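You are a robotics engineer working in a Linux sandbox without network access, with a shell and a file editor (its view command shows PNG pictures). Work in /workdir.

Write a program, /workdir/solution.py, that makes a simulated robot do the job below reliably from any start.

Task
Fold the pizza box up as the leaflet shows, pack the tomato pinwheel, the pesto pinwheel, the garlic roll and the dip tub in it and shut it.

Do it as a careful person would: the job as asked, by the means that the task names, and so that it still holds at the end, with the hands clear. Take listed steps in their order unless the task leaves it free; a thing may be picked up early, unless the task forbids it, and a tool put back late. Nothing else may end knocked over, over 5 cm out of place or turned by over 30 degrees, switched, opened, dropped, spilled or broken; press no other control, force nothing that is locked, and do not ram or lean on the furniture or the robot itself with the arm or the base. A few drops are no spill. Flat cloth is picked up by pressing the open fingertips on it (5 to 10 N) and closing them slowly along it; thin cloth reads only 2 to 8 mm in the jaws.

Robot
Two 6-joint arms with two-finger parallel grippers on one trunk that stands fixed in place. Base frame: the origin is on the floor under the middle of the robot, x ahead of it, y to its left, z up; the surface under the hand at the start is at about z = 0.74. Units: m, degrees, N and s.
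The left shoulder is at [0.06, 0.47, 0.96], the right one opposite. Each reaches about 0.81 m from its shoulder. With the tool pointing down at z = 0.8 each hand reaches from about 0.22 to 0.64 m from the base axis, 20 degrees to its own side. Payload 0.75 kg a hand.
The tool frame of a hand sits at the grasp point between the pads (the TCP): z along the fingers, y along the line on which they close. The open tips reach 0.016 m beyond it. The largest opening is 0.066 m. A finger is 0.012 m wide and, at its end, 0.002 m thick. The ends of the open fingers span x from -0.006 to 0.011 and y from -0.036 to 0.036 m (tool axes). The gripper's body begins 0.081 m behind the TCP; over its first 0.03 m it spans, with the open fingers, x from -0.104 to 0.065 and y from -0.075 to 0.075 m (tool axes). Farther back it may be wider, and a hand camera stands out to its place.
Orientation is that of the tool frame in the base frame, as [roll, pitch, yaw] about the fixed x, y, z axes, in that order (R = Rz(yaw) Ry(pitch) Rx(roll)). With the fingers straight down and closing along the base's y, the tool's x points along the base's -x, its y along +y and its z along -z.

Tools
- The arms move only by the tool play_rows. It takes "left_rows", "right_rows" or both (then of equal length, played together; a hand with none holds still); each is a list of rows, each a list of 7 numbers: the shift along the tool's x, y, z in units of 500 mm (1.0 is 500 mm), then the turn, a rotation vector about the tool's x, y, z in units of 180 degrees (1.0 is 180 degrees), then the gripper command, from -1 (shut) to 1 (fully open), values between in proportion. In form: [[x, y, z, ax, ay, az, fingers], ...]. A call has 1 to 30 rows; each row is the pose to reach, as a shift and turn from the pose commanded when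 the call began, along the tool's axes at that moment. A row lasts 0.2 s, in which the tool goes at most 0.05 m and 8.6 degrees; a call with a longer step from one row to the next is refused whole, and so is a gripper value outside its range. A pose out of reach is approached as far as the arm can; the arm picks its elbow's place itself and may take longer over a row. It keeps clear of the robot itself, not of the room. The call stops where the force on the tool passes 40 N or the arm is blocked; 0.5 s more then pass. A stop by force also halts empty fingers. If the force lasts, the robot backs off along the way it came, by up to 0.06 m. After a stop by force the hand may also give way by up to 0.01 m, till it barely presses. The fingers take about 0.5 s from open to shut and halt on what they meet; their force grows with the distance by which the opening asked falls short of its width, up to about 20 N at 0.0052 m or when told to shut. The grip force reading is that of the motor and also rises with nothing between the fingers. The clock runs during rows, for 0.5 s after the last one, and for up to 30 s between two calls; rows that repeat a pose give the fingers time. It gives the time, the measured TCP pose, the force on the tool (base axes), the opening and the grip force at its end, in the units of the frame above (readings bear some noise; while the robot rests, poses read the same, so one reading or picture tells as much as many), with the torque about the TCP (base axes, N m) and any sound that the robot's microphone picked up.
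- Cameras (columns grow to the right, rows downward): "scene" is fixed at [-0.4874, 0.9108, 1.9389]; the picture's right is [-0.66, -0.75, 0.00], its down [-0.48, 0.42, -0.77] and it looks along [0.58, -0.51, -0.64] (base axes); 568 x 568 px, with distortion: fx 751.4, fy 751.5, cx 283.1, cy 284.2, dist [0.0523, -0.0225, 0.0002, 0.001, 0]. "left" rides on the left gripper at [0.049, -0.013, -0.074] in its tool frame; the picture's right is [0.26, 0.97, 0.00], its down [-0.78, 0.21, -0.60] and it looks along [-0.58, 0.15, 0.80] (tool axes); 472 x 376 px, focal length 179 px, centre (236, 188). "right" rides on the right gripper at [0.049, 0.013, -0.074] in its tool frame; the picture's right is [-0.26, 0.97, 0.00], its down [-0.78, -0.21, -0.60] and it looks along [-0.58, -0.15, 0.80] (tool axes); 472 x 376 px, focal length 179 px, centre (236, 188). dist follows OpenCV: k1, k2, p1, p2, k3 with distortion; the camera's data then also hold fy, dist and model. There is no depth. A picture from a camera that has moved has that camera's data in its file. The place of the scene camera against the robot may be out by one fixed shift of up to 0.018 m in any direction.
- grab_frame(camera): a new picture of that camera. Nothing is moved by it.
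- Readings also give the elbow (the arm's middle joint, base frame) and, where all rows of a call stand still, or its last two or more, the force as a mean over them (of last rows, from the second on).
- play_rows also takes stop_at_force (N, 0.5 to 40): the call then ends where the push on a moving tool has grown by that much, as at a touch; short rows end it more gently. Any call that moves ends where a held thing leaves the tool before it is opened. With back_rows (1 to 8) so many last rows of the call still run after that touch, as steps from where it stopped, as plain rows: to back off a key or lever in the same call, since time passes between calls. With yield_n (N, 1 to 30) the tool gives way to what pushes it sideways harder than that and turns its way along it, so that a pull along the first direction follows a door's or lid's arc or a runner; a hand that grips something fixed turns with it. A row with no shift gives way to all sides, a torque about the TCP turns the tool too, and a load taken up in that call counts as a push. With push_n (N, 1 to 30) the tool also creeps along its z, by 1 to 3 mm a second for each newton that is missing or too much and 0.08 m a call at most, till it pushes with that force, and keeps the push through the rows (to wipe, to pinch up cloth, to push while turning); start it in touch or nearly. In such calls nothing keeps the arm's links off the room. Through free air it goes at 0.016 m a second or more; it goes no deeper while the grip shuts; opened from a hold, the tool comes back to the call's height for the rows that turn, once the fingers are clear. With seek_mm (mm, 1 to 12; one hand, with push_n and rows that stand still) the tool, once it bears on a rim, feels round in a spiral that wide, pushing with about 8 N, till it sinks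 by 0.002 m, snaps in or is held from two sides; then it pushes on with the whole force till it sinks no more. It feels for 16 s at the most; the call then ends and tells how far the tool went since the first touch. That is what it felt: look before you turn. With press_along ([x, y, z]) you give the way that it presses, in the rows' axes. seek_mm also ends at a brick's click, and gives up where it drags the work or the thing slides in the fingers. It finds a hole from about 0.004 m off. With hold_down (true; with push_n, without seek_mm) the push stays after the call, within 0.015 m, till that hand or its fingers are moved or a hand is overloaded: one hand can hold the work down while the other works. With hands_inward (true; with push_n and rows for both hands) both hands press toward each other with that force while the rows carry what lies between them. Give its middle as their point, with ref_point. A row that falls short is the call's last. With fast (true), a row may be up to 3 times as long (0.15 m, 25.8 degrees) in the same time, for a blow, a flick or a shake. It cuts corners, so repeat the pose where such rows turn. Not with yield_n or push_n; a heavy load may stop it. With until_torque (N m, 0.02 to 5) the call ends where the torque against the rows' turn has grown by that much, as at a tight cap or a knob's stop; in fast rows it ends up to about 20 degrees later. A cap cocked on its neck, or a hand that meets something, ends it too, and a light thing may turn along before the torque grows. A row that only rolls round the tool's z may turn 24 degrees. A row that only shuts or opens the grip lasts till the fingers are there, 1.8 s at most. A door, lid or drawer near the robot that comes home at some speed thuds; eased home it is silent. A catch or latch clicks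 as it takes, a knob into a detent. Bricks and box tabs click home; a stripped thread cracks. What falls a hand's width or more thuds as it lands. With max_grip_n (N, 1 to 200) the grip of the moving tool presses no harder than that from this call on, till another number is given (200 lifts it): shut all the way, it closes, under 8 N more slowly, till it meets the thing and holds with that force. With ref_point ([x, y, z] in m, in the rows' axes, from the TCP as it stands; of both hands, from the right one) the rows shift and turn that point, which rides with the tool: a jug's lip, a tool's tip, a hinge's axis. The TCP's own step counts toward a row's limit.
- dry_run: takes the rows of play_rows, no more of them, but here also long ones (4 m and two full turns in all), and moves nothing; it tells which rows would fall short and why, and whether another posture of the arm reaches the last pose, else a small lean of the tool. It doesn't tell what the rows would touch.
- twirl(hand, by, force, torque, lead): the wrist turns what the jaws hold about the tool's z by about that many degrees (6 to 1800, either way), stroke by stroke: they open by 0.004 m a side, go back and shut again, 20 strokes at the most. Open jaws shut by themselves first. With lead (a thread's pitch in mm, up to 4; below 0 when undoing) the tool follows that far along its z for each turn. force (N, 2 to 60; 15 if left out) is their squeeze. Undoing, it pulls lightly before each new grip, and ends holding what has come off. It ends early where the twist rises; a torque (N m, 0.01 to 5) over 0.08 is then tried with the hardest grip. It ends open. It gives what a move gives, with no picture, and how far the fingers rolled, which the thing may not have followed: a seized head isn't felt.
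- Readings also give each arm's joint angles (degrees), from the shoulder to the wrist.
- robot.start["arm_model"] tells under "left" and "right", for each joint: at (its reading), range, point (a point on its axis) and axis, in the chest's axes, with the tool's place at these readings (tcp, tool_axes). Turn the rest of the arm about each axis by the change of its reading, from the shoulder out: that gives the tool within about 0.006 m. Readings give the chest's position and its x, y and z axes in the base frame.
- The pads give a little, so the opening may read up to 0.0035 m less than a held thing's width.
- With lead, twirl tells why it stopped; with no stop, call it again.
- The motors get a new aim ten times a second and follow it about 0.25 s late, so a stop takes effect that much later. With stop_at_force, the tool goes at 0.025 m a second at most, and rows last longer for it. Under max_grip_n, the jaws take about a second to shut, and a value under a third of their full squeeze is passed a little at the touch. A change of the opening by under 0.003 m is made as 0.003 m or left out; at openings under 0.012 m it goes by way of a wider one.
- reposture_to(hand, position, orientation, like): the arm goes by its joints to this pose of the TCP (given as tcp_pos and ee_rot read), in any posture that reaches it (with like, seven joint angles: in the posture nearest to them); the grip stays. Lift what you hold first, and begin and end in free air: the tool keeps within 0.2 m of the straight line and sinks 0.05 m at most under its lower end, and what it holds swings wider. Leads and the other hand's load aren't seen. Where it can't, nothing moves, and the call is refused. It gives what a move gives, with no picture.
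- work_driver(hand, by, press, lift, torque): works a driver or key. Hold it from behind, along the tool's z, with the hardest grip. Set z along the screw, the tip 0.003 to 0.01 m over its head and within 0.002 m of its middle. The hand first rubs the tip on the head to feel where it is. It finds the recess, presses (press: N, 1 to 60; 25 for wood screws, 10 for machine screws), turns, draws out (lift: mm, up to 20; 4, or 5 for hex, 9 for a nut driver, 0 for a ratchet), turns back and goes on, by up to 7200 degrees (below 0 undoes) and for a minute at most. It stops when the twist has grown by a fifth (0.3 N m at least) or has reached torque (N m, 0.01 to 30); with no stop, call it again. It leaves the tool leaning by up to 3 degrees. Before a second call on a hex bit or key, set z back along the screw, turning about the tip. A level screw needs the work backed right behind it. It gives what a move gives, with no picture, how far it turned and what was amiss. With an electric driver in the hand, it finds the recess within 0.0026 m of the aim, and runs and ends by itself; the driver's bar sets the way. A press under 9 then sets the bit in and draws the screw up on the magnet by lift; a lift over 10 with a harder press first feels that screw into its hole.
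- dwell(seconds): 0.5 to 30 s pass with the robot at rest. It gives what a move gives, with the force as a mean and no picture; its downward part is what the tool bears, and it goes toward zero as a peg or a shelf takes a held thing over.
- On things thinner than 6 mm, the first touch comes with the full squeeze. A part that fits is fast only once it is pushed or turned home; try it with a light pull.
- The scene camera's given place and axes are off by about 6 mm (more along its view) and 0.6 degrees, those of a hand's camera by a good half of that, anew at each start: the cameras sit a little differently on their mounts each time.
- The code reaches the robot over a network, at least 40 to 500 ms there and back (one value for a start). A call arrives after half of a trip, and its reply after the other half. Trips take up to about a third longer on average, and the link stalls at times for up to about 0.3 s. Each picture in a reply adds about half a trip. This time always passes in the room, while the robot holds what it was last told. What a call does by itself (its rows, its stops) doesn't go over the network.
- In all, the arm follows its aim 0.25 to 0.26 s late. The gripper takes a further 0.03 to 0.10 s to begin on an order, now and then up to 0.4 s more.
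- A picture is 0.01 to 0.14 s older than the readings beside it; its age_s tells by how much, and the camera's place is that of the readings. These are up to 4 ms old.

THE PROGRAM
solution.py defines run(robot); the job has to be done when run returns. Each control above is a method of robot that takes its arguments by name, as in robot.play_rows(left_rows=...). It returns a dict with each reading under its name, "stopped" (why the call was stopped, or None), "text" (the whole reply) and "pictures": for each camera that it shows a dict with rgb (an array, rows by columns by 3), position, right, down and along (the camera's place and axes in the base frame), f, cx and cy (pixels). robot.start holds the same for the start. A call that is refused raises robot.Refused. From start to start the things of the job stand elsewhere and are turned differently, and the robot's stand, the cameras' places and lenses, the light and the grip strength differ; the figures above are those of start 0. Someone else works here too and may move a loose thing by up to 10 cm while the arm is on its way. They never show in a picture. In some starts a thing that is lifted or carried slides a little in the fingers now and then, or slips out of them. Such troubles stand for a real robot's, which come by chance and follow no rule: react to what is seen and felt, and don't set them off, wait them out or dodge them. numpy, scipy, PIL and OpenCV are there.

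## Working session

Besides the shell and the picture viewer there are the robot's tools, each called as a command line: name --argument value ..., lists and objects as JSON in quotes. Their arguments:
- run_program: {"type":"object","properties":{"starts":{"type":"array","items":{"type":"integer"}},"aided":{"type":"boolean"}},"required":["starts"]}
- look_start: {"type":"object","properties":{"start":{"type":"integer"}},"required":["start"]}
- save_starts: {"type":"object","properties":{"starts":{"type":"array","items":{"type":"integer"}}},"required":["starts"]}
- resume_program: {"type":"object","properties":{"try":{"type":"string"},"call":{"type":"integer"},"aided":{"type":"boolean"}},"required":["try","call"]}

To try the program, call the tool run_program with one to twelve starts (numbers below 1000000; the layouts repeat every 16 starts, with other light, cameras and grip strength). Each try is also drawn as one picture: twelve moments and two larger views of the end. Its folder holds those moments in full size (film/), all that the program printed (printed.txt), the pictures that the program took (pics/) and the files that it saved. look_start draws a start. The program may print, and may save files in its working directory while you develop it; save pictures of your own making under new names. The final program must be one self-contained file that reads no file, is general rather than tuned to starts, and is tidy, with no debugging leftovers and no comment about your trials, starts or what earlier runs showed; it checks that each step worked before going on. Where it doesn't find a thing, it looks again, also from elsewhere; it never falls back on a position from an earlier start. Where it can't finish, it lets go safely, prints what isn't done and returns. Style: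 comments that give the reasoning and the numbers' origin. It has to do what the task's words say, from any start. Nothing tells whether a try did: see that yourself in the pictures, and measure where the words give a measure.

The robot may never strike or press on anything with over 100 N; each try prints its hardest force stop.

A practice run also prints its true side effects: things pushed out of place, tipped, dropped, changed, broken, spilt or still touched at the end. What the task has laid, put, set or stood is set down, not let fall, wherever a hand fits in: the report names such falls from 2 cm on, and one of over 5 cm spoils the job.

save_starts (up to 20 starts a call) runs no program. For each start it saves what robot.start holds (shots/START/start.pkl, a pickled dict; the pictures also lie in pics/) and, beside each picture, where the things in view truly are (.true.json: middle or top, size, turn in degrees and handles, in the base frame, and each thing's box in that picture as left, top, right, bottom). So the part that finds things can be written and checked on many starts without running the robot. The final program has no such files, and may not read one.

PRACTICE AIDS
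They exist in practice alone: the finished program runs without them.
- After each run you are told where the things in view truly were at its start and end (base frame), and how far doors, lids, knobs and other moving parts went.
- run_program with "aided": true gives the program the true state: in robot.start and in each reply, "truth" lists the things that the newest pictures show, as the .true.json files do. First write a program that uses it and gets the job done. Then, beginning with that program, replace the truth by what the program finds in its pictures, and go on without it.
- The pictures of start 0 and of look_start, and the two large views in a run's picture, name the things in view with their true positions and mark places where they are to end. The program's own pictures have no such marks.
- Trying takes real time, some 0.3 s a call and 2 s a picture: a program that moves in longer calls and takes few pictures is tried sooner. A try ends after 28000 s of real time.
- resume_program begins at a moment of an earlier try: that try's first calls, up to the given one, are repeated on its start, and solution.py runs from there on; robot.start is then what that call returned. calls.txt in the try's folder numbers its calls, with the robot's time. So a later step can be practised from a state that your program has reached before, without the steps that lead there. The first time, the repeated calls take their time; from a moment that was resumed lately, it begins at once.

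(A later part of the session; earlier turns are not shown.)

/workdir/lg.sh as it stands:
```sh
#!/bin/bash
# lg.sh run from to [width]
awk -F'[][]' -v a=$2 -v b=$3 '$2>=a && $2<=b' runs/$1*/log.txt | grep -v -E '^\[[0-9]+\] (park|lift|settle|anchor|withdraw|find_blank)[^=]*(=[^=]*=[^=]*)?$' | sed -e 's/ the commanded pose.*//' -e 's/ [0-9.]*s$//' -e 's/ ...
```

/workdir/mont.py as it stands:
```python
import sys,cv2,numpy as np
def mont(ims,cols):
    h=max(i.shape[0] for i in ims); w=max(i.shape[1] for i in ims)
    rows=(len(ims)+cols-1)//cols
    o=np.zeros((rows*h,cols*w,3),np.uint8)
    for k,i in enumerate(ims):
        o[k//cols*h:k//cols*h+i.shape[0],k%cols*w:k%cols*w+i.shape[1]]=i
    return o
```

```bash
cd /workdir; cat src/e_job.py src/dev.py
```

```text
# ---------------------------------------------------------------- handling card

# Each hand leans away from its own shoulder; that adds reach and keeps the two hands apart.
AWAY = {"left": -Y, "right": Y}


def jaws(across, ramp, along, lean):
    """Tool axes that close along `across`, tips ahead by `ramp` that way and by `lean` toward `along`."""
    down = across * sin(ramp) - UP * cos(ramp)
    z, x = down * cos(lean) + along * sin(lean), down * sin(lean) - along * cos(lean)
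    return np.array([x, np.cross(z, x), z]).T


def tip_drop(R):
    """How far the lowest corner of a fingertip (10 by 2 mm) hangs under its middle."""
    return 5 * abs(R[2, 0]) + 2 * abs(R[2, 1])


def kept(angle):
    """The angle that a crease springs back to after a bend; a fit to this card's behaviour."""
    return max(0.0, 0.55 * angle - 4)


class Hook:
    """The flat inner face of one open finger, as a ramp under a flap's edge. All in the box frame."""

    def __init__(self, hand, crease, out, lengths, ramp, along, lean):
        self.hand, self.crease, self.out, self.lengths = hand, vec(*crease, CARD / 2), out, np.atleast_1d(lengths)
        self.R = jaws(-out, ramp, along, lean)
        self.middle = (-out * cos(ramp) + UP * sin(ramp)) * OPEN / 2
        # The inner face itself slopes by 4 degrees.
        self.slope = 86 - ramp

    def at(self, out, up, push=NONE):
        """The tip keeps 2.5 mm off the table: pushed along it tip first, it would dig in."""
        p = self.crease + self.out * out
        p[2] = max(up, tip_drop(self.R) + 2.5)
        return p + self.middle, self.R, OPEN, push

    def bending(self, angles, force, depth=13):
        """The pose that holds the flap at these angles, one a crease, the tip `depth` past its edge."""
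        slopes = np.cumsum(angles)
        angle, face = slopes[-1], max(slopes[-1], self.slope)
        out = self.lengths @ cos(slopes) + CARD / 2 * sin(angle) - depth * cos(face)
        up = self.lengths @ sin(slopes) + CARD / 2 * (1 - cos(angle)) - depth * sin(face)
        return self.at(out, up, (UP * cos(angle) - self.out * sin(angle)) * force)

    def path(self, start, end, force=0.0, count=8):
        return [self.bending(a, force * min(1, a / 70)) for a in np.linspace(start, end, count)]


class Bench(Rig):
    """Looks and moves in the box frame. A point of a path is (tips, tool axes[, gap[, push in N]])."""

    held = None

    def angle(self, name):
        return self.est.angles()[name]

    def yaw(self):
        return self.est.x[BOX_AT + 3]

    def survey(self, *options):
        """Find the box anew with all cameras, and choose among sets of crease angles if some are given."""
        cams = [self.look(name) for name in ("scene", *HANDS)]
        before = self.est.box()[1]
        for _ in range(2):
            if options:
                for name, angle in self.est.choose(cams, options).items():
                    self.est.expect(name, angle, 6)
            if not self.est.search(cams, 120, np.arange(-30, 31, 3))[0]:
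                break
        for cam in cams:
            self.est.update(cam)
        return norm(self.est.box()[1] - before)

    def recheck(self):
        """A last look from just above, before a hand goes in."""
        if self.survey() > 20:
            raise Trouble("the box has been moved")

    def measure(self, name, expected):
        self.survey(*({name: a} for a in (expected, *range(0, 101, 10))))
        return self.angle(name)

    def confirm(self, name, expected, least):
        if self.measure(name, expected) < least:
            raise Trouble(f"the {name} stands at {self.angle(name):.0f} degrees only")

    def world(self, point):
        B, c = self.est.box()
        return (c + B @ point[0], B @ point[1]) + tuple(point[2:3]) + tuple(B @ f for f in point[3:])

    def go(self, hand, point):
        self.arm[hand].relax()
        self.travel(hand, *self.world(point)[:3])

    def slide(self, step, rest=0, **paths):
        self.move(step=step, rest=rest, **{h: [self.world(p) for p in path] for h, path in paths.items()})

    def here(self, hand):
        B, c = self.est.box()
        p, R = self.arm[hand].aim()
        return B.T @ (p - c), B.T @ R

    def lift(self, hand, by=60):
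        arm = self.arm[hand]
        p, R = arm.aim()
        arm.trim = np.zeros(6)
        self.move(step=12, **{hand: [(p, R, arm.gap, NONE), (p + UP * 10, R), (p + UP * by, R)]})

    def stance(self, hand, paths, avoid=()):
        """Which of some paths leaves most room for the hand's body and keeps the joints off their limits."""
        arm, other = self.arm[hand], self.arm[OTHER[hand]]
        swept = [balls(other.hand, other.goal, other.gap)]
        swept += [balls(other.hand, other.joints_for(*self.world(p)[:2]), p[2]) for p in avoid]
        swept, costs, self.shape = np.concatenate(swept), {}, self.est.panels()
        for k, path in enumerate(paths):
            points = [self.world(p)[:3] for p in path]
            if not all(arm.reaches(p, R) for p, R, _ in points):
                continue
            joints = np.array([arm.joints_for(p, R) for p, R, _ in points])
            if abs(np.diff(joints, axis=0)).max(initial=0) > 60:
                continue
            margins = []
            for q, (_, _, gap) in zip(joints, points):
                b = balls(hand, q, gap)
                margins.append([apart(b, swept), *self.distances(b[8:]).values(), 3 * (q[4] - 12), 5 * (69 - q[1]),
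                                2 * (q[2] - 20), 130 - abs(q[3]), 2 * (168 - abs(q[5]))])
            costs[k] = np.exp(-np.min(margins, 0) / 12).sum()
        if not costs:
            raise Trouble(f"the {hand} hand can't reach the box")
        return min(costs, key=costs.get)

    def pin(self, hand, spots, avoid):
        """Press the card on the table with shut fingertips, out of the way of the other hand's path."""
        B, c = self.est.box()
        paths = []
        for x, y in spots:
            away = B.T @ (c - SHOULDER[hand]) + [x, y, 0]
            for swerve, lean, roll in product((-60, -30, 0, 30, 60), (15, 27, 39, 50), (-90, -45, 0, 45, 90)):
                R = tool(atan2(away[1], away[0]) + swerve, lean, roll)
                paths.append([(vec(x, y, CARD + tip_drop(R)), R, 0)])
        p, R, _ = paths[self.stance(hand, paths, avoid)][0]
        self.go(hand, (p + UP * 30, R, 0))
        self.slide(6, **{hand: [(p, R), (p, R, 0, -UP * PIN_FORCE)]})

    def crease(self, hook, name, end, force):
        """With a finger under a flap and the card pinned, bend the flap over to `end` and let it come back."""
        hand, other = hook.hand, OTHER[hook.hand]
        pin, bends = self.here(other), [22, 100] + [135] * (end > 150) + [end]
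        for a, b in zip(bends, bends[1:]):
            path = hook.path(a, b, force)
            # The pinning arm gives way sideways too, so it leans into the other's push.
            self.slide(5, **{hand: path, other: [pin + (0, -PIN_FORCE * UP - 0.7 * p[3] * [1, 1, 0]) for p in path]})
            self.settle(hand, most=8, tries=1 + (b == end))
        self.arm[hand].trim = np.zeros(6)
        self.slide(8, **{hand: hook.path(end, kept(end) - 12), other: [pin + (0, -PIN_FORCE * UP)]})
        self.est.expect(name, kept(end), 8)
        self.lift(hand, 50)
        self.lift(other)
        self.est.shaken(5, 2)

    def drag(self, x, y, yaw):
        """Slide the blank with a hand on the base and one on the lid; card slips on the table, not on the pads."""
        for _ in range(4):
            B, c = self.est.box()
            shift, by = B.T @ (vec(x, y, c[2]) - c), wrap(yaw - self.yaw())
            if norm(shift) < 10 and abs(by) < 4:
                return
            by, paths = np.clip(by, -50, 50), {}
            shares = np.linspace(0, 1, 3 + int((norm(shift) + 3.5 * abs(by)) / 6))
            for hand, spots, azimuth, force in (("left", [(-10, 50)], -55, 4), ("right", [(30, -200), (-30, -200)], 35, 8)):
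                ways = [[(shift * k + Rz(by * k) @ vec(*spot, 4), B.T @ tool(azimuth, lean), 0) for k in shares]
                        for spot, lean in product(spots, (0, 8, 16, 24, 32))]
                way = ways[self.stance(hand, [(way[0], way[-1]) for way in ways])]
                self.go(hand, (way[0][0] + 35 * UP, *way[0][1:]))
                # Each arm leans into the friction, or it would trail behind.
                push = force * (0.5 * unit(way[-1][0] - way[0][0]) - UP)
                paths[hand] = [way[0], way[0] + (-UP * force,)] + [point + (push,) for point in way[1:]]
            self.recheck()
            self.slide(6, **{hand: path[:2] for hand, path in paths.items()})
            self.slide(15, **{hand: path[2:] for hand, path in paths.items()})
            self.slide(12, **{hand: [(p, R, 0, NONE), (p + UP * 15, R), (p + UP * 80, R, OPEN)]
                              for hand, (*_, (p, R, _, _)) in paths.items()})
            self.est.moved(*self.world((shift, B))[0][:2], self.yaw() + by, 8)
            self.survey()
        raise Trouble("the blank doesn't follow the hands")

    def wall_pose(self, name, y, angle, lean, hand, up=32):
        s = 1 if name == "far" else -1
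        p = vec(s * (81.5 + up * cos(angle)), y, CARD / 2 + up * sin(angle))
        return p, jaws(-s * X, 90 - angle, AWAY[hand], lean)

    def pinch(self, hand, pose, widths):
        """Come down over an upright wall and shut on it. `pose(rise)` is the grip so far above its place."""
        self.go(hand, pose(42) + (38,))
        self.recheck()
        self.slide(8, rest=3, **{hand: [pose(38) + (38,), pose(0) + (38,), pose(0) + (0,)]})
        if not widths[0] < self.arm[hand].width < widths[1]:
            raise Trouble(f"the {hand} hand has missed the wall")

    def grip_far(self, hand, y, lean):
        if self.held != (hand, y):
            self.pinch(hand, lambda rise: self.wall_pose("far", y, self.angle("far"), lean, hand, 32 + rise), ONE_CARD)
            self.held = hand, y

    def grip_front(self, x=0):
        if self.held != ("front", x):
            self.pinch("left", lambda rise: (vec(x, 83, 33 + rise), jaws(Y, 0, X, 25)), (5, 14))
            self.held = "front", x

    def let_go(self, hand):
        p, R = self.here(hand)
        self.slide(8, **{hand: [(p, R, 0, NONE), (p, R, 26), (p + UP * 50, R)]})
        self.est.shaken(3, 2)
        self.held = None

    def carry(self, hand, x, y, yaw):
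        """Slide the gripped box over the table to where both arms reach well for the next fold."""
        point = self.here(hand)
        self.est.moved(x, y, yaw, 4)
        self.arm[hand].push = NONE
        self.slide(7, **{hand: [point]})

    def pitch(self, hand, about, by, push=NONE):
        """Turn the gripped box about the line y = about on the table; the front rises for by > 0."""
        (p, R), pivot = self.here(hand), vec(0, about, 0)
        self.slide(4, **{hand: [(pivot + Rx(by) @ (p - pivot), Rx(by) @ R, 0, push)]})

    def upright(self, hand, to, force):
        """Turn the gripped far side about its crease and bear down on it."""
        p, R = self.here(hand)
        Q, pivot = Ry(atan2(-R[2, 2], -R[0, 2]) - to), vec(81.5, 0, CARD / 2)
        self.slide(4, **{hand: [(pivot + Q @ (p - pivot), Q @ R, 0, -UP * force)]})
        self.est.expect("far", to, 3)

    def get_under(self, hook, depth=14):
        """The flap is in the air: straddle its edge from above, then slide one finger beneath it."""
        n = hook.lengths.sum()
        self.slide(8, **{hook.hand: [hook.at(n + 14, 30), hook.at(n + 8, 0), hook.at(n - depth, 0)]})


# A crease yields at about 0.12 N m, so a flap takes 3 to 4.5 N; this much holds the card against that.
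PIN_FORCE = 15
# The pads give, so one 3 mm card reads about 2 mm in the jaws, and none reads 0.
ONE_CARD = (0.8, 6)


# ---- dev helpers
import pickle, base64, time, traceback, zlib, inspect, builtins
np.set_printoptions(precision=1, suppress=True, linewidth=220)
_LOG=[]; _TXT=open('log.txt','w'); _ST={'calls':0,'truth':{}, 'ck':{}, 'last':{}}
SHORT={'right side':'near','left side':'far','right front ear':'near front ear','left front ear':'far front ear','right back ear':'near back ear','left back ear':'far back ear','front wall':'front','wall top':'top','inner wall':'inner','back wall':'back','lid':'lid','lid flap':'flap','right lid wing':'near wing','left lid wing':'far wing'}
ABBR={'near front ear':'nfe','far front ear':'ffe','near back ear':'nbe','far back ear':'fbe','near wing':'nw','far wing':'fw'}
def say(*a):
    builtins.print(f"[{_ST['calls']}]",*[round(float(x),1) if isinstance(x,(float,np.floating)) else x for x in a],file=_TXT,flush=True)
def print(*a):
    builtins.print(f"[{_ST['calls']}]",*a); say('PRINT',*a)
def changes():
    T,L,o=_ST['truth'],_ST['last'],[]
    for n,t in T.items():
        if n in NAMES and 'now' in t:
            if abs(t['now']-L.get(n,0))>2.5: L[n]=t['now']; o.append(f"{ABBR.get(n,n)}={t['now']:.0f}")
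        elif n=='pizza box' or n in FOOD:
            p=np.r_[np.array(t['centre'])*1000,wrap(t.get('yaw',0)+180)*(n=='pizza box')]
            if abs(p-L.get(n,0)).max()>3: L[n]=p; o.append(f"{n[:5]}={np.round(p).astype(int).tolist()}".replace(' ',''))
    return ' '.join(o)
class Spy:
    def __init__(s,r):
        s.r=r; s.start=r.start; s.Refused=r.Refused; s.note(r.start)
    def note(s,d):
        for t in d.get('truth',[]) or []:
            n=t['name'].replace('pizza box ',''); t=dict(t); t['call']=_ST['calls']; _ST['truth'][SHORT.get(n,n)]=t
    def __getattr__(s,n):
        def f(**k):
            d=getattr(s.r,n)(**k); _ST['calls']+=1; s.note(d)
            e={a:b for a,b in d.items() if a not in('pictures','text')}; e['fn']=n; e['call']=_ST['calls']
            e['pictures']={c:{a:b for a,b in p.items() if a!='rgb'} for c,p in d.get('pictures',{}).items()}
            rig=_ST.get('rig')
            if rig: e['x']=rig.est.x.copy(); e['arm']={h:(a.goal.copy(),a.way.copy(),a.sent,a.q.copy(),a.gap) for h,a in rig.arm.items()}
            if n=='grab_frame' and rig: e['C']=rig.est.C.astype(np.float64); e['jpg']=cv2.imencode('.png',d['pictures'][k['camera']]['rgb'])[1]
            _LOG.append(e)
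            ex=[l for l in d.get('text','').split('\n') if l and not l.startswith(('left','right','time','chest','taken','stops so far'))]
            fr=[]; f_=inspect.currentframe().f_back
            while f_ and f_.f_code.co_name not in('attempt','run'):
                if f_.f_code.co_name not in('play','move','slide','travel','go','look','<listcomp>','<lambda>'): fr.append(f_.f_code.co_name)
                f_=f_.f_back
            ch=changes(); hands=[h for h in HANDS if h+'_rows' in k]
            if n!='grab_frame' or ch: say('<'.join(fr[:2]),*[f"{h[0]}{len(k[h+'_rows'])} w={d[h+'_grip_width']*1000:.1f} F={norm(d[h+'_force']):.0f}" for h in hands],ch,*(['!!',d.get('stopped'),ex] if d.get('stopped') or ex else []),d.get('heard') or '')
            return d
        return f
def cmp(rig):
    e=rig.est; T=_ST['truth']; A=e.angles()
    d=e.x[BOX_AT:BOX_AT+4][[0,1,3]]
    if 'pizza box' not in T: return f'est {d} '+' '.join(f'{ABBR.get(n,n)}={a:.0f}' for n,a in A.items() if abs(a)>2)
    b=T['pizza box']; t=np.r_[np.array(b['centre'][:2])*1000,wrap(b['yaw']+180)]
    return f'est {d} err {d-t} '+' '.join(f"{ABBR.get(n,n)}={A[n]:.0f}/{T[n]['now']:.0f}" for n in NAMES if n in T and 'now' in T[n] and abs(A[n]-T[n]['now'])>3)
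def checkpoint(rig,name):
    _ST['ck'][name]=(_ST['calls'],pickle.dumps({k:v for k,v in vars(rig).items() if k not in('arm','est','robot','reply','shape')}|{'arm':{h:{k:v for k,v in vars(a).items() if k!='est'} for h,a in rig.arm.items()},'est':vars(rig.est)}))
    T=_ST['truth']
    say('== done',name,'t',rig.reply.get('time'),' '.join(f"{ABBR.get(n,n)}={T[n]['now']:.0f}" for n in NAMES if n in T and abs(T[n].get('now',0))>2))
def restore(rig):
    _ST['calls']=RESUME[0]; S=pickle.loads(zlib.decompress(base64.b64decode(RESUME[1])))
    vars(rig.est).update(S.pop('est'))
    for h,a in S.pop('arm').items(): vars(rig.arm[h]).update({'adrift':False}|a)
    vars(rig).update(S); rig.reply=rig.robot.start
class Halt(BaseException): pass
_Job=Job
class Job(_Job):
    def __init__(s,robot):
        super().__init__(robot); _ST['rig']=s; _ST['skip']=RESUME is not None
    def withdraw(s):
        if _ST['skip']: _ST['skip']=False; return restore(s)
        super().withdraw()
    def steps(s):
        L=list(super().steps())
        return L[[t for t,_ in L].index(RESUME[2])+1:] if RESUME else L
    def attempt(s,title,step):
        ok=super().attempt(title,step)
        if ok: checkpoint(s,title)
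        if STOP and STOP in title: raise Halt
        return ok
    def survey(s,*o):
        t=time.process_time(); r=super().survey(*o); say('   survey',cmp(s),f'{time.process_time()-t:.1f}s'); return r
    def find_blank(s,again):
        super().find_blank(again); say('   found',cmp(s),s.est.x[:34])
    def see_food(s,cam,name,*a):
        p=super().see_food(cam,name,*a); T=_ST['truth'].get(name)
        say('   food',name,p,'err',None if p is None or not T else p[:2]-np.array(T['centre'][:2])*1000); return p
_run=run
def run(robot):
    try: _run(Spy(robot))
    except Halt: pass
    except Exception: say('\n'.join(l for l in traceback.format_exc().split('\n') if not l.strip().startswith(('~','^')))[-1200:]); builtins.print('CRASH')
    finally: pickle.dump(_LOG,open('log.pkl','wb')); pickle.dump(_ST['ck'],open('ck.pkl','wb'))
```

```bash
cd /workdir; sed -n 1,280p src/f_job.py
```

```text
# ---------------------------------------------------------------- the job

# Views of the table's middle for calibration, for the left hand (mirrored for the right): the tips' x, y
# and height, then azimuth, lean and roll. They differ widely, so that each joint's offset shows.
VIEWS = ((390, 70, 170, -55, 10, 0), (410, 110, 130, -55, 0, 0), (380, 50, 90, -20, 20, -40), (470, 60, 90, -90, 25, 40),
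         (400, 0, 70, -50, 33, 60), (480, 10, 70, -50, 33, -60), (350, 100, 60, -45, 5, 70), (500, 90, 60, -45, 15, -50))
# From these places, one after the other, the left hand looks for a food.
LOOKOUTS = ((400, 310), (540, 310), (400, 170), (500, 170), (400, 430), (540, 430), (370, 40), (450, 60))
# The front wall is worked over one of its tabs, on the side away from the robot.
TAB = 42
FRONT = ("front", "top", "inner")
# Bent any farther, a side would force its ears against the panels beside them.
SIDE_BEND = 145


class Job(Bench):
    """The steps, in the leaflet's order. Each can be begun again after withdraw(); `again` says so."""

    def find_blank(self, again):
        """Find the blank, and on its outline calibrate both arms and all three cameras."""
        est = self.est
        est.forget()
        if again:
            for hand, side in zip(HANDS, (1, -1)):
                self.travel(hand, vec(380, 150 * side, 980), tool(-45 * side, 5), OPEN)
        cams = [self.look(name) for name in ("scene", *HANDS)]
        if est.search(cams, 180, np.arange(-180, 180, 3))[1] < 0.5:
            raise Trouble("the blank is not to be seen")
        if again:
            for hand in HANDS:
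                self.park(hand)
        first = est.apparent(self.look("scene"))
        for hand, side in (("right", -1), ("left", 1)):
            poor = 0
            for k, (x, y, z, azimuth, lean, roll) in enumerate(VIEWS):
                self.travel(hand, vec(x, y * side, TABLE + z), tool(azimuth * side, lean, roll * side), OPEN, rest=1)
                cam = self.look(hand)
                if k == 0:
                    est.fit_fingers(cam)
                    if hand == "right":
                        est.search([est.place(cam)], 100, np.arange(-9, 10, 3))
                        est.shaken(15, 3)
                matched, expected = est.update(cam)
                poor += matched < 0.5 * expected
            self.park(hand)
            if poor > 2:
                raise Trouble("the blank's outline doesn't fit")
        scene = self.look("scene")
        last = est.apparent(scene)
        if norm(last - first) > 9 and again < 2:
            raise Trouble("the blank has been moved")
        est.aim_scene(scene, last)
        est.update(scene)

    # ---- sides

    def sweep_side(self, hook, name, spots):
        """Bend a side so far that it stays nearly upright; else its ear would stand above the front wall."""
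        self.pin(OTHER[hook.hand], spots, hook.path(20, SIDE_BEND))
        self.est.expect(name, max(12, self.angle(name)), 8)
        self.est.shaken(5, 2)
        self.survey()
        self.crease(hook, name, SIDE_BEND, 4.5)
        self.confirm(name, kept(SIDE_BEND), 62)

    def far_side(self, again):
        """Flat card can't be picked off the table, so seesaw it: press the near side down over the edge."""
        if again and self.measure("far", 0) > 62:
            return
        self.drag(TABLE_EDGE + 82, -32, 8)
        hook, R = Hook("left", (81.5, 50), X, 50, 30, -Y, 45), jaws(X, -10, Y, 20)
        self.go("left", hook.at(66, 55))
        self.go("right", (vec(-124, -30, 30), R, 0))
        self.slide(4, right=[(vec(-124, -30, 4), R), (vec(-124, -30, -3 - 2 * again), R, 0, -1.5 * UP)])
        self.get_under(hook)
        self.slide(2, right=[(vec(-124, -30, 8), R, 0, NONE)])
        self.lift("right", 40)
        self.sweep_side(hook, "far", product((10, -10, -30), (-15, -35, -55)))

    def near_side(self, again):
        """From now on the far side is the handle: lifting it a little lifts the other flaps off the table."""
        if again and self.measure("near", 0) > 62:
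            return
        self.grip_far("left", 35, 35)
        self.carry("left", 418, -35, 8)
        hook = Hook("right", (-81.5, -35), -X, 50, 30, Y, 0)
        self.go("right", hook.at(66, 55))
        self.recheck()
        self.pitch("left", -340, 6 + again)
        self.get_under(hook)
        self.pitch("left", -340, -6 - again)
        self.let_go("left")
        self.sweep_side(hook, "near", product((-10, 10, 30), (5, 25, 45)))

    # ---- ears

    def turn_ear(self, hand, side, end):
        """Pinch the ear from above and turn it about its crease; the grip keeps the soft side upright."""
        name, s, e = f"{side} {end} ear", (1 if side == "far" else -1), (1 if end == "front" else -1)
        now = self.est.angles()

        def grip(wall, angle, flip, lean, gap=0, out=0):
            R, t = fold({side: wall, name: angle})[name]
            z, y = -s * X * cos(lean) + e * Y * sin(lean), flip * UP
            axes = fold({side: 87, name: angle})[name][0] @ np.array([np.cross(y, z), y, z]).T
            return R @ vec(s * (116 + out), e * 115, CARD / 2) + t, axes, gap

        def path(flip, lean):
            turned = [grip(85, a, flip, lean) for a in np.linspace(now[name], 156, 11)]
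            return [grip(now[side], now[name], flip, lean, 34, out) for out in (34, 0)] + turned

        paths = [path(*way) for way in product((1, -1), (-16, -8, 0, 8, 16))]
        points = paths[self.stance(hand, paths)]
        self.go(hand, points[0])
        self.slide(8, rest=3, **{hand: [points[1], points[1][:2] + (0,)]})
        if not ONE_CARD[0] < self.arm[hand].width < ONE_CARD[1]:
            raise Trouble(f"the fingers have missed the {name}")
        self.slide(12, rest=1, **{hand: points[2:]})
        if self.arm[hand].width < ONE_CARD[0]:
            raise Trouble(f"the {name} has slipped out")
        p, R, _ = grip(85, 94, *[way for way in product((1, -1), (-16, -8, 0, 8, 16))][[q is points for q in paths].index(True)])
        back = [point for point, a in zip(points[2:], np.linspace(now[name], 156, 11)) if a > 100]
        self.slide(12, **{hand: back[-2::-1] + [(p, R, 0), (p, R, 30), (p + UP * 40, R)]})
        self.est.expect(name, kept(156), 8)

    def squeeze_ear(self, hand, side):
        """Crease a back ear flat against its side. Unless it rests square, the back wall jams under it."""
        name, s = side + " back ear", (1 if side == "far" else -1)
        now = self.est.angles()

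        def straddle(angle, lean, outer, up=35, gap=None):
            wall, R = self.wall_pose(side, -89.3 - 38 * cos(angle), now[side] if angle < 100 else 86, lean, hand, up)
            inner = 38 * sin(max(angle, 90)) + CARD / 2
            inward = R[:, 1] * np.sign(-s * R[0, 1])
            return wall + inward * (inner - outer) / 2, R, inner + outer if gap is None else gap

        def path(lean):
            arc = [straddle(a, lean, outer) for a, outer in ((90, 10), (110, 9), (130, 7), (150, 5))]
            first = now[name] - 20
            return [straddle(first, lean, 10, 68), straddle(first, lean, 10), *arc, straddle(172, lean, 2, gap=0)]

        paths = [path(lean) for lean in (5, 15, 25)]
        points = paths[self.stance(hand, paths)]
        self.go(hand, points[0])
        self.slide(9, rest=5, **{hand: points[1:]})
        width = self.arm[hand].width
        self.slide(12, **{hand: points[-2::-1]})
        if not 4 < width < 16:
            raise Trouble(f"the {name} doesn't lie flat on its side")
        self.est.expect(name, kept(172), 4)

    def back_ear(self, again, side):
        name = side + " back ear"
        if again:
            self.measure(name, self.angle(name))
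        if not self.held:
            self.grip_far("left", 45, 45)
            self.carry("left", 395, -40, 3)
            self.upright("left", 85, 3)
        self.recheck()
        if self.angle(name) < 70:
            self.turn_ear("right", side, "back")
        self.squeeze_ear("right", side)
        if side == "far":
            self.carry("left", 395, -35, 10)
            self.let_go("left")
            self.park("left")

    def front_ear(self, again, side):
        name = side + " front ear"
        if again and self.measure(name, self.angle(name)) > 75:
            return
        if not self.held:
            self.grip_far("right", *RIGHT_GRIP)
            self.carry("right", 395, -35, 10)
            self.upright("right", 85, 3)
        self.recheck()
        self.turn_ear("left", side, "front")

    # ---- front wall

    def raise_front(self, again):
        """Lift wall, top and inner wall together to upright; they come back to some 40 degrees."""
        if again and self.measure("front", 0) > 30:
            return
        self.grip_far("right", *RIGHT_GRIP)
        self.carry("right", 410, -120, 15)
        self.upright("right", 90, 0)
        hook = Hook("left", (TAB, 86.5), Y, vec(50, 7.1, 48.4), 35, X, 0)
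        self.go("left", hook.at(122, 60))
        self.recheck()
        self.pitch("right", -340, 4.5 + again)
        self.get_under(hook)
        self.pitch("right", -340, -4.5 - again, -10 * UP)
        self.slide(6, left=[hook.bending((a, 5, 5), min(1.5, a / 20)) for a in range(10, 91, 10)])
        self.slide(8, left=[hook.bending((a, 0, 0), 0) for a in (85, 70, 55, 40)] + [hook.at(150, 90)])
        self.confirm("front", 42, 25)
        self.lift("left", 50)

    def front_is_locked(self):
        """Look at the front wall. Only with its tabs in the slots does it stand upright by itself."""
        states = [(89.5, 80, 99), (42, 0, 0), (52, 30, 10), (52, 55, 25), (52, 45, 50), (52, 32, 70)]
        self.survey(*(dict(zip(FRONT, angles)) for angles in states[::1 if self.clicks else -1]))
        return self.angle("front") > 80

    def on_inner(self, angles, force, depth=9):
        """A point on the inner wall's outside, `depth` from its edge, and the push square to it."""
        R, t = fold(dict(zip(FRONT, angles)))["inner"]
        return R @ vec(TAB, 192 - depth, -CARD / 2) + t, R[:, 2] * force

    def roll_front(self, again):
        """Push the inner wall over the ears with one finger, then shut the jaws to fold it down inside."""
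        if again and self.front_is_locked():
            return
        self.grip_far("right", *RIGHT_GRIP)
        self.carry("right", 385, -85, 15)
        self.upright("right", 90, 10)
        self.recheck()
        arm, now, R = self.arm["left"], vec(*map(self.angle, FRONT)), jaws(-Y, 35, X, 0)
        behind = (Y * cos(35) - UP * sin(35)) * OPEN / 2
        first = self.on_inner(now, 0, 14)[0] + behind
        self.go("left", (first + vec(0, 45, 60), R, OPEN))
        path = [(first + vec(0, 30, 15), R), (first + vec(0, 20, 0), R)]
        for *angles, force in ((60, 4, 4, 1), (75, 5, 5, 1.5), (91, 8, 8, 2), (91, 25, 12, 3), (91, 45, 13, 3), (91, 62, 14, 3)):
            p, push = self.on_inner(np.maximum(angles, now), force)
            path.append((p + behind, R, OPEN, push))
        self.slide(5, left=path)

        def fold_in(top, inner):
            """One fingertip on the inner wall, the other at the foot of the outer one."""
            (p, push), outer = self.on_inner((90, top, max(inner, now[1] + now[2] - top)), 4), vec(TAB, 88, 15)
            R = jaws(-Y, np.clip(atan2(p[2] - outer[2], outer[1] - p[1]), 0, 38), X, 0)
            gap = (p - outer) @ R[:, 1]
            return outer + R[:, 1] * gap / 2, R, min(OPEN, abs(gap)), push * UP - 2 * Y

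        # The near ear is pushed inward at first and props the inner wall up. It slips back when the hand eases off.
        for _ in range(4):
            self.slide(8, rest=1, left=[fold_in(76, 14), fold_in(88, 16), fold_in(92, 32)])
            if arm.lag() < 7:
                break
            self.slide(8, rest=1, left=[fold_in(88, 16), fold_in(70, 14)])
        self.slide(8, left=[fold_in(92, 45), fold_in(92, 60), fold_in(85, 78)])
        # The tabs land on the base short of their slots; rocking the shut jaws walks them in till both click.
        p, R, _, _ = fold_in(80, 95)
        for rock in (10, 13, 15, 15, 15):
            with suppress(Trouble):
                self.slide(8, rest=4, left=[(p, R, max(arm.gap, arm.width + 10)), (p, R, 0, NONE)])
                self.slide(4, rest=2, left=[(p, Rx(-rock) @ R), (p, Rx(3) @ R), (p, R)])
            if self.clicks >= 2:
                break
        self.slide(8, left=[(p, R, 30), (p + UP * 65, R)])
        if not self.front_is_locked():
            raise Trouble("the front wall has sprung back")

    def lock_front(self, again):
        """A tab that has not clicked yet is pressed home from the top of the wall."""
        for name, angle in (*zip(FRONT, (89.5, 80, 99)), ("near", 89), ("far", 89), ("far front ear", 90), ("near front ear", 90)):
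            self.est.expect(name, angle, 0.5)
        R = jaws(X, 15, -Y, -4)
        for x, y in ((0, 80), (-TAB, 78), (TAB, 82), (0, 77)):
            if self.clicks < 2:
                self.go("left", (vec(x, y, 72), R, 0))
                self.slide(4, rest=3, left=[(vec(x, y, 54), R), (vec(x, y, 54), R, 0, -20 * UP)])
                self.lift("left", 30)
        if self.clicks < 2 and again < 2:
            raise Trouble("the tabs haven't clicked")
        if self.held:
            self.carry("right", 420, -30, 0)
            self.let_go("right")
            self.park("right")

    # ---- the lid's flaps

    def float_lid(self, again=0):
        """Crease the back a little, so that it keeps the lid a finger's height off the table."""
        self.grip_front()
        self.carry("left", 438, 55, -3)
        hook = Hook("right", (0, -86.5), -Y, vec(50.1, 162.4, 41.3), 35, X, 15)
        self.go("right", hook.at(270, 65))
        self.recheck()
```

```bash
cd /workdir; sed -n 280,541p src/f_job.py
```

```text
        self.recheck()
        self.pitch("left", 88, -7)
        self.get_under(hook)
        self.pitch("left", 88, 7, -5 * UP)
        top = 41 + 4 * again
        self.slide(10, right=[hook.bending((a, min(a, 9), 1), 0.5) for a in np.linspace(6, top, 5)])
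        self.slide(12, right=[hook.bending((a, 0, 0), 0) for a in np.linspace(top, 6, 5)] + [hook.at(275, 25), hook.at(275, 80)])
        self.let_go("left")
        self.survey(*({"back": a} for a in (9, 0, 3, 6, 12, 15)))
        if self.angle("back") < 5.5:
            raise Trouble("the lid lies on the table")

    def lid_flap(self, again, name, hand, end, place):
        """Hook a flap of the floating lid, pin the lid down and bend the flap over to `end`."""
        least, s = kept(end) - 12, {"far wing": 1, "near wing": -1, "flap": 0}[name]
        if again and self.measure(name, self.angle(name)) > least + 5:
            return
        if self.angle("back") < 4.5:
            self.float_lid(again)
        if norm(self.est.box()[1][:2] - place[:2]) > 25 or abs(wrap(self.yaw() - place[2])) > 5:
            self.park("right")
            self.grip_front()
            self.carry("left", *place)
            self.let_go("left")
        if s:
            along = AWAY[hand]
            y = -220 - 5 * along[1]
            hooks = [Hook(hand, (s * 77.3, y), s * X, 40.7, 30, along, lean) for lean in (-15, 0, 15, 30, 40, 50)]
            # In line with the hook, or the lid would turn about the pin.
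            spots = [(-s * x, y + along[1] * dy) for x in (20, 40, 55) for dy in (5, 20, 35)]
        else:
            hooks = [Hook(hand, (0, -299), -Y, 41.3, 30, X, lean) for lean in (-30, -15, 0, 15, 30)]
            spots = [(0, -170), (0, -190), (0, -210)]
        hook = hooks[self.stance(hand, [[h.at(56, 55), h.at(48, 0)] + h.path(30, end, 0, 4) for h in hooks])]
        self.go(hand, hook.at(56, 70))
        self.recheck()
        self.get_under(hook, 10)
        self.pin(OTHER[hand], spots, hook.path(20, end))
        self.crease(hook, name, end, 4.5)
        self.est.expect("back", 8, 3)
        self.park(hand)
        self.confirm(name, kept(end), least)

    # ---- packing

    def slot(self, name):
        B, c = self.est.box()
        return c + B @ vec(*FOOD[name][2], CARD)

    def see_food(self, cam, name, around, span):
        """Where the middle of a food's underside is: in the box, on the lid, on the board or on the table."""
        taken = [self.slot(other) for other in self.packed if other != name]
        place = spot_food(cam, name, around, span, taken)
        if place is None:
            return None
        B, c = self.est.box()
        x, y, _ = B.T @ (place - c)
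        if abs(x) < 80 and -300 < y < 84:
            place[2] = TABLE + CARD + max(0, -86.5 - y) * sin(self.angle("back"))
        else:
            u = cam.project(place + [35 * vec(cos(a), sin(a), 0) for a in range(0, 360, 10)])
            wood, grey = cam.sample(cam.warm, u, 0) > 0.4, cam.sample(cam.card, u, 0) < -0.5
            place[2] = BOARD if wood.sum() > grey.sum() else TABLE
        return spot_food(cam, name, place, 16, taken)

    def seek_food(self, name):
        for x, y in LOOKOUTS:
            away = vec(x, y, 0) - SHOULDER["left"]
            self.travel("left", vec(x, y, TABLE + 185), tool(atan2(away[1], away[0]), 4), OPEN)
            cam = self.look("left")
            place = self.see_food(cam, name, vec(x + 20, y, BOARD), 200)
            if place is not None:
                return place, cam
        raise Trouble(f"the {name} is not to be seen")

    def food_grip(self, name, place, cam):
        """Tool axes for taking and for setting down: as upright as reach allows, the fingers clear of the rest."""
        arm, away, best = self.arm["left"], place - SHOULDER["left"], None
        others = [spot_food(cam, other, place, 90, [place]) for other in FOOD if other != name]
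        others = np.array([(*p + 12 * UP, FOOD_RADIUS) for p in others if p is not None] + [(0, 0, 0, 0)])
        self.shape = {k: v for k, v in self.est.panels().items() if k not in ("base", "back", "lid")}
        for lean, swerve in product(range(0, 37, 6), (0, 22, -22, 45, -45, 68, -68, 90)):
            # The jaws open along the box's diagonal, where there is most room.
            R, Q = tool(atan2(away[1], away[0]) + swerve, lean), self.est.box()[0] @ tool(-45, lean)
            poses = (place + 7 * UP, R), (place + 75 * UP, R), (self.slot(name) + 75 * UP, Q)
            if all(arm.reaches(*pose) and arm.joints_for(*pose)[2] > 46 for pose in poses):
                fingers = balls("left", arm.joints_for(*poses[0]), OPEN)[:10]
                score = min(4, apart(fingers, others), self.distances(fingers)["box"] + 6) - lean / 10 - abs(swerve) / 50
                if best is None or score > best[0]:
                    best = score, R, Q
        if best is None:
            raise Trouble(f"the {name} is out of reach")
        return best[1:]

    def pack(self, again, name):
        arm = self.arm["left"]
        if again or not self.packed:
            self.park("right")
            self.park("left")
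            self.survey()
        place, cam = self.seek_food(name)
        for _ in range(4):
            if norm(place - self.slot(name)) < 10:
                return self.packed.add(name)
            R, Q = self.food_grip(name, place, cam)
            low = UP * (5 + tip_drop(R))
            self.travel("left", place + low + 55 * UP, R, OPEN, rest=1)
            cam = self.look("left")
            aimed_at, place = place, self.see_food(cam, name, place, 120)
            if place is None:
                place, cam = self.seek_food(name)
            elif norm(place - aimed_at) < 12:
                break
        else:
            raise Trouble(f"the {name} doesn't keep still")
        self.move(step=8, left=[(place + low + 40 * UP, R), (place + low, R)], rest=1)
        # Dough keeps a dent from 7 N on.
        self.play({"left": [(arm.goal, 0)] * 4}, max_grip_n=4)
        if abs(arm.width - FOOD[name][1]) > 11:
            raise Trouble(f"the fingers have missed the {name}")
        # Over the 54 mm front wall, with a margin for sag and for sliding in the fingers.
        over = lambda p: vec(*p[:2], TABLE + 70) + low
        to = self.slot(name)
        try:
            self.move(step=14, left=[(over(place), R), (over(to), Q)])
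            self.move(step=7, left=[(to + low, Q)], rest=1)
        except Trouble:
            if arm.width > 30:
                self.move(step=8, left=[(over(arm.pose()[0]), R), (over(place), R), (place + low, R)])
            raise
        self.play({"left": [(arm.goal, min(OPEN, max(arm.width, FOOD[name][1]) + 9))] * 2})
        self.move(step=10, left=[(to + low - Q[:, 2] * 40, Q), (over(to), Q, OPEN)], options={"max_grip_n": 200})
        if spot_food(self.look("left"), name, to, 12) is None:
            raise Trouble(f"the {name} is not in its place")
        self.packed.add(name)

    # ---- shutting

    def on_lid(self, back, lid, reach, force):
        """Both open fingertips of the right hand on the lid's outside, `reach` from its hinge."""
        R, t = fold({"back": back, "lid": lid})["lid"]
        A = jaws(X, 0, Y, 45 - max(lid - 10, 0) / 5.5)
        return R @ vec(0, -136.6 - reach, -5 * abs(R[:, 2] @ A[:, 0])) + t, A, 50, R[:, 2] * force

    def on_flap(self, lid, flap, reach, force):
        """The left's open fingertips on the flap. Their push rocks the back by 4 degrees, till the wings stop it."""
        R, t = fold({"back": 86, "lid": lid + 4, "flap": flap})["flap"]
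        A = jaws(X, 0, -Y, 50)
        return R @ vec(0, -299 - reach, 0) + t + 5 * A[:, 0], A, 50, R[:, 2] * force

    def raise_lid(self):
        """Stand the back up and bring the lid over till its wings are inside; the light box is held meanwhile."""
        self.grip_far("left", 45, 45)
        self.carry("left", 395, -35, 5)
        self.upright("left", 89, 4)
        back, lid = self.angle("back"), self.angle("lid")
        if back < 25:
            R = self.on_lid(0, 0, 0, 0)[1]
            self.go("right", (vec(0, -325, 60), R, 50))
            self.recheck()
            self.slide(8, right=[(vec(0, y, tip_drop(R) + 2.5), R) for y in (-315, -290)])
            path = [self.on_lid(a, min(a - 5, 10), 148, 0.6) for a in np.linspace(max(10, back), 60, 6)]
        else:
            self.go("right", self.on_lid(back - 18, lid, 135, 0))
            path = [self.on_lid(back, lid, 135, 0.6)]
        self.slide(12, right=path + [self.on_lid(a, max(lid, 10), d, 0.8) for a, d in ((70, 135), (80, 118), (91, 100))])
        # Farther down, the flap would meet the left hand.
        self.slide(8, right=[self.on_lid(91, max(lid, a), 100, 1.2) for a in (25, 42)])
        p, R = self.here("left")
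        self.slide(8, left=[(p, R, 0, NONE), (p, R, 16), (p - R[:, 2] * 60, R), (p - R[:, 2] * 60 + 50 * Y, R)])
        self.held = None

    def see_lid(self, *expected):
        self.survey(*({"back": back, "lid": lid} for back, lid in
                      (expected, (88, 91), (85, 80), (84, 65), (52, 52), (52, 25), (30, 5), (8, 0))))
        return self.angle("back") + self.angle("lid")

    def shut(self, again):
        """The flap is pushed in past the front wall. It then springs against that wall, which keeps the lid shut."""
        if again:
            if self.see_lid(self.angle("back"), self.angle("lid")) > 174:
                return
            self.measure("flap", self.angle("flap"))
        if self.angle("back") + self.angle("lid") < 130:
            self.raise_lid()
        else:
            self.go("right", self.on_lid(85, self.angle("lid") - 15, 100, 0))
        self.slide(8, right=[self.on_lid(90, a, 100, 1.2) for a in (55, 62, 69)])
        self.est.expect("back", 90, 1)
        self.est.expect("lid", 69, 3)
        self.est.shaken(3, 2)
        first = min(self.angle("flap"), 70) - 18
        p, R = self.on_flap(69, first, 34, 0)[:2]
        self.go("left", (p + vec(0, 25, 10), R, 50))
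        self.recheck()
        if self.angle("lid") < 60:
            raise Trouble("the lid doesn't come down")
        self.slide(5, left=[self.on_flap(69, a, 34, f) for a, f in ((first, 0), (80, 0.8), (95, 1.4), (112, 2.2))])
        # Both hands go down together; the left's tips slide up the flap to stay over the front wall.
        for lid, flap, reach in ((73, 112, 30), (77, 112, 23), (80, 108, 15)):
            self.slide(3, left=[self.on_flap(lid, flap, reach, 2)], right=[self.on_lid(89, lid + 2, 100, 2)])
        self.slide(8, left=[(vec(0, 125, 85), R, 50, NONE)])
        self.slide(4, rest=3, right=[self.on_lid(90, 90, 110, 2), self.on_lid(90, 90, 110, 7)])
        self.lift("right")
        self.robot.dwell(seconds=3)
        self.est.expect("flap", 88, 1)
        self.est.shaken(4, 2)
        if self.see_lid(88, 91) < 174:
            self.est.expect("flap", 45, 10)
            raise Trouble("the lid has sprung open")

    # ---- all of it

    def steps(self):
        yield "finding the blank", self.find_blank
        yield "the far side", self.far_side
        yield "the near side", self.near_side
        for end, step in (("back", self.back_ear), ("front", self.front_ear)):
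            for side in ("near", "far"):
                yield f"the {side} {end} ear", partial(step, side=side)
        yield "raising the front wall", self.raise_front
        yield "rolling the front wall", self.roll_front
        yield "locking the tabs", self.lock_front
        yield "floating the lid", self.float_lid
        # The wings have to rest square to pass inside the sides, so they are creased flat.
        # The flap is bent less, as its spring is needed.
        for name, hand, end, place in (("near wing", "left", 172, (438, 55, -3)), ("far wing", "right", 172, (425, 55, -12)),
                                       ("flap", "right", 125, (425, 55, -12))):
            yield "the " + name, partial(self.lid_flap, name=name, hand=hand, end=end, place=place)
        for name in FOOD:
            yield "packing the " + name, partial(self.pack, name=name)
        yield "shutting the lid", self.shut

    def attempt(self, title, step):
        for again in range(TRIES):
            try:
                if again:
                    self.held = None
                    self.withdraw()
                    self.est.shaken(5, 3)
                step(again)
                return True
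            except (Trouble, self.robot.Refused) as why:
                print(f"{title}: {why}")
        return False


TRIES = 4
RIGHT_GRIP = (-33, 43)


def run(robot):
    job = Job(robot)
    job.packed = set()
    left = list(job.steps())
    with suppress(Trouble, robot.Refused):
        job.withdraw()
        while left and job.attempt(*left[0]):
            left.pop(0)
    with suppress(Trouble, robot.Refused):
        job.withdraw()
    print("Not done: " + ", ".join(title for title, _ in left) if left else "The box is folded, packed and shut.")
```

```bash
cd /workdir; ls runs | tail -8; ls runs/048_start17; ls v | tail -20; ls pics | head; ./lg.sh 048_start17 0 110 170
```

```text
044_start16
045_start16
046_start16
047_start16
048_start17
048_start19
048_start23
048_start26
calls.txt
ck.pkl
film
film.png
log.pkl
log.txt
pics
printed.txt
solution.py
003_start12.png
003_start13.png
a.png
b.png
l.png
m.png
o1
o2
[1] withdraw<withdraw l1 w=66.1 F=2 pizza=[445,-38,741,-10] 
[45]    found est [444.6 -35.2 -10. ] err [-0.4  2.8  0. ]  [ -0.1   0.3  -0.3   2.    2.3   1.6   0.   -0.1  -4.2   4.2  -0.9  -0.3   0.   -0.    1.8   0.3  -0.3  -3.5  
[45] == done finding the blank t 95.2 
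[46] drag<far_side l23 w=0.0 F=11  
[47] drag<far_side r18 w=0.0 F=7  
[50]    survey est [444.8 -35.6  -9.9] err [-0.2  2.4  0.1] 
[51] drag<far_side l9 w=0.0 F=12 r9 w=0.0 F=15  
[52] drag<far_side l27 w=0.0 F=9 r27 w=0.0 F=8 pizza=[390,-31,741,-3] 
[53] drag<far_side l10 w=65.7 F=5 r10 w=66.1 F=4  
[56]    survey est [389.  -29.   -2.4] err [-0.   2.   0.6] 
[57] drag<far_side l5 w=0.0 F=11  
[58] drag<far_side r2 w=0.0 F=4  
[61]    survey est [389.1 -28.9  -2.4] err [0.1 2.1 0.6] 
[62] drag<far_side l9 w=0.0 F=13 r9 w=0.0 F=16  
[63] drag<far_side l14 w=0.0 F=11 r14 w=0.0 F=16 pizza=[380,-26,741,-1] 
[64] drag<far_side l10 w=66.1 F=5 r10 w=66.1 F=5  
[67]    survey est [379.4 -24.3  -0.1] err [0.4 1.7 0.9] 
[68] drag<far_side l3 w=0.0 F=9  
[69] drag<far_side r2 w=0.0 F=3  
[72]    survey est [379.4 -24.3  -0.1] err [0.4 1.7 0.9] 
[73] drag<far_side l9 w=0.0 F=10 r9 w=0.0 F=18  
[74] drag<far_side l11 w=0.0 F=11 r11 w=0.0 F=11 pizza=[374,-30,741,1] 
[75] drag<far_side l10 w=65.7 F=5 r10 w=66.1 F=4  
[78]    survey est [373.8 -29.3   1.5] err [-0.2  0.7  0.5] 
[79] drag<far_side l3 w=0.0 F=9  
[80] drag<far_side r2 w=0.0 F=4  
[83]    survey est [373.8 -29.2   1.5] err [-0.2  0.8  0.5] 
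[84] drag<far_side l9 w=0.0 F=10 r9 w=0.0 F=14  
[85] drag<far_side l9 w=0.0 F=9 r9 w=0.0 F=14 pizza=[369,-26,741,3] 
[86] drag<far_side l10 w=66.1 F=5 r10 w=66.1 F=4  
[89]    survey est [368.3 -25.1   4. ] err [0.3 0.9 1. ] 
[89] PRINT the far side: the blank doesn't follow the hands
[96]    survey est [367.8 -24.9   3.9] err [-0.2  1.1  0.9] 
[97] drag<far_side l21 w=0.0 F=8  
[98] drag<far_side r17 w=0.0 F=8  
[101]    survey est [367.8 -24.9   3.9] err [-0.2  1.1  0.9] 
[102] drag<far_side l9 w=0.0 F=14 r9 w=0.0 F=13  
[103] drag<far_side l7 w=0.0 F=9 r7 w=0.0 F=10 pizza=[362,-32,742,4] 
[104] drag<far_side l10 w=66.1 F=5 r10 w=65.7 F=5  
[107]    survey est [361.7 -31.6   4.7] err [-0.3  0.4  0.7] 
[108] far_side l11 w=66.1 F=13  
[109] far_side r10 w=0.0 F=4  
[110] far_side r11 w=0.0 F=9 pizza=[357,-32,772,4] near=-3 
```

View /workdir/start0/pics/000_scene.png

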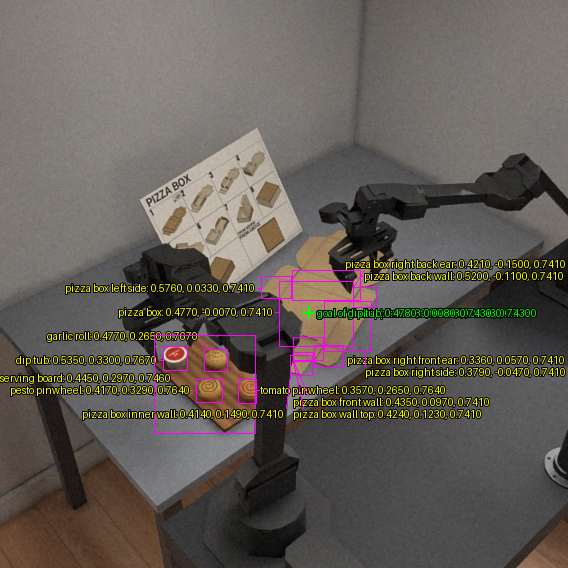

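```bash
cd /workdir; ls -la v v/o1 v/o2 | head -40; grep -rl -i leaflet old_exp src_old 2>/dev/null | head; ls runs | head -60 | tr '\n' ' '; cat lib.py
```

```text
-rw-r--r-- 1 agent agent  362 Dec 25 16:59 v/o1
-rw-r--r-- 1 agent agent  506 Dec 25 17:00 v/o2

v:
total 12604
drwxr-xr-x  2 agent agent    4096 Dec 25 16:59 .
drwxr-xr-x 10 agent agent    4096 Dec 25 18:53 ..
-rw-r--r--  1 agent agent 2842533 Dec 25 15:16 003_start12.png
-rw-r--r--  1 agent agent 2605065 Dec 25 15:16 003_start13.png
-rw-r--r--  1 agent agent 2165413 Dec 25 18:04 a.png
-rw-r--r--  1 agent agent 1059645 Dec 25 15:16 b.png
-rw-r--r--  1 agent agent  868946 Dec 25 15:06 l.png
-rw-r--r--  1 agent agent 3335046 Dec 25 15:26 m.png
-rw-r--r--  1 agent agent     362 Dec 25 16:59 o1
-rw-r--r--  1 agent agent     506 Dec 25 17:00 o2
old_exp/cal.pkl
src_old/c_est.py
src_old/d_move.py
002_start13 003_start12 003_start13 003_start2 004_start13 004_start5 005_start13 006_start13 007_start13 008_start13 009_start13 010_start13 011_start13 012_start13 013_start13 014_start13 015_start13 016_start13 017_start13 018_start13 019_start13 020_start13 021_start13 022_start13 023_start13 024_start13 025_start13 026_start13 027_start13 028_start13 029_start13 030_start13 031_start13 032_start13 033_start13 034_start13 035_start13 036_start13 037_start13 038_start13 039_start13 040_start13 041_start13 042_start16 043_start16 044_start16 045_start16 046_start16 047_start16 048_start17 048_start19 048_start23 048_start26 import glob,pickle,sys,json
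_g=glob
for _f in sorted(_g.glob('/workdir/src/[a-y]_*.py')): exec(compile(open(_f).read(),_f,'exec'))
from mont import mont
np.set_printoptions(precision=1, suppress=True, linewidth=220)
def rundir(r): return sorted(_g.glob(f'/workdir/runs/{r}*'))[0]
def load(r): return pickle.load(open(rundir(r)+'/log.pkl','rb'))
def camof(e):
    (name,p),=e['pictures'].items(); p=dict(p); p['rgb']=cv2.imdecode(e['jpg'],1)
    est=Estimate(); est.x=e['x'].copy(); est.C=e['C'].copy()
    return est,est.place(Camera(name,p,e['arm'][name][3] if name in HANDS else None))
SHORT={'right side':'near','left side':'far','right front ear':'near front ear','left front ear':'far front ear','right back ear':'near back ear','left back ear':'far back ear','front wall':'front','wall top':'top','inner wall':'inner','back wall':'back','lid':'lid','lid flap':'flap','right lid wing':'near wing','left lid wing':'far wing'}
def surveys(r):
    """groups of consecutive pictures: (call, est before, cams, truth dict)"""
    L=load(r); T={}; out=[]; grp=[]
    for e in L+[{}]:
        if 'jpg' not in e and grp:
            est=camof(grp[0])[0]; cams=[]
            for g in grp:
                c=est.place(camof(g)[1]); cams.append(c)
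                for h in HANDS:
                    if h!=c.name: c.hide(balls(h,g['arm'][h][3],g[h+'_grip_width']*1000 if h+'_grip_width' in g else 66))
            out.append((grp[0]['call'],est,cams,dict(T))); grp=[]
        for t in e.get('truth',[]) or []:
            n=t['name'].replace('pizza box ',''); T[SHORT.get(n,n)]=t
        if 'jpg' in e: grp.append(e)
    return out
def perr(e,T):
    b=T['pizza box']; return e.x[BOX_AT:BOX_AT+4][[0,1,3]]-np.r_[np.array(b['centre'][:2])*1000,wrap(b['yaw']+180)]
```

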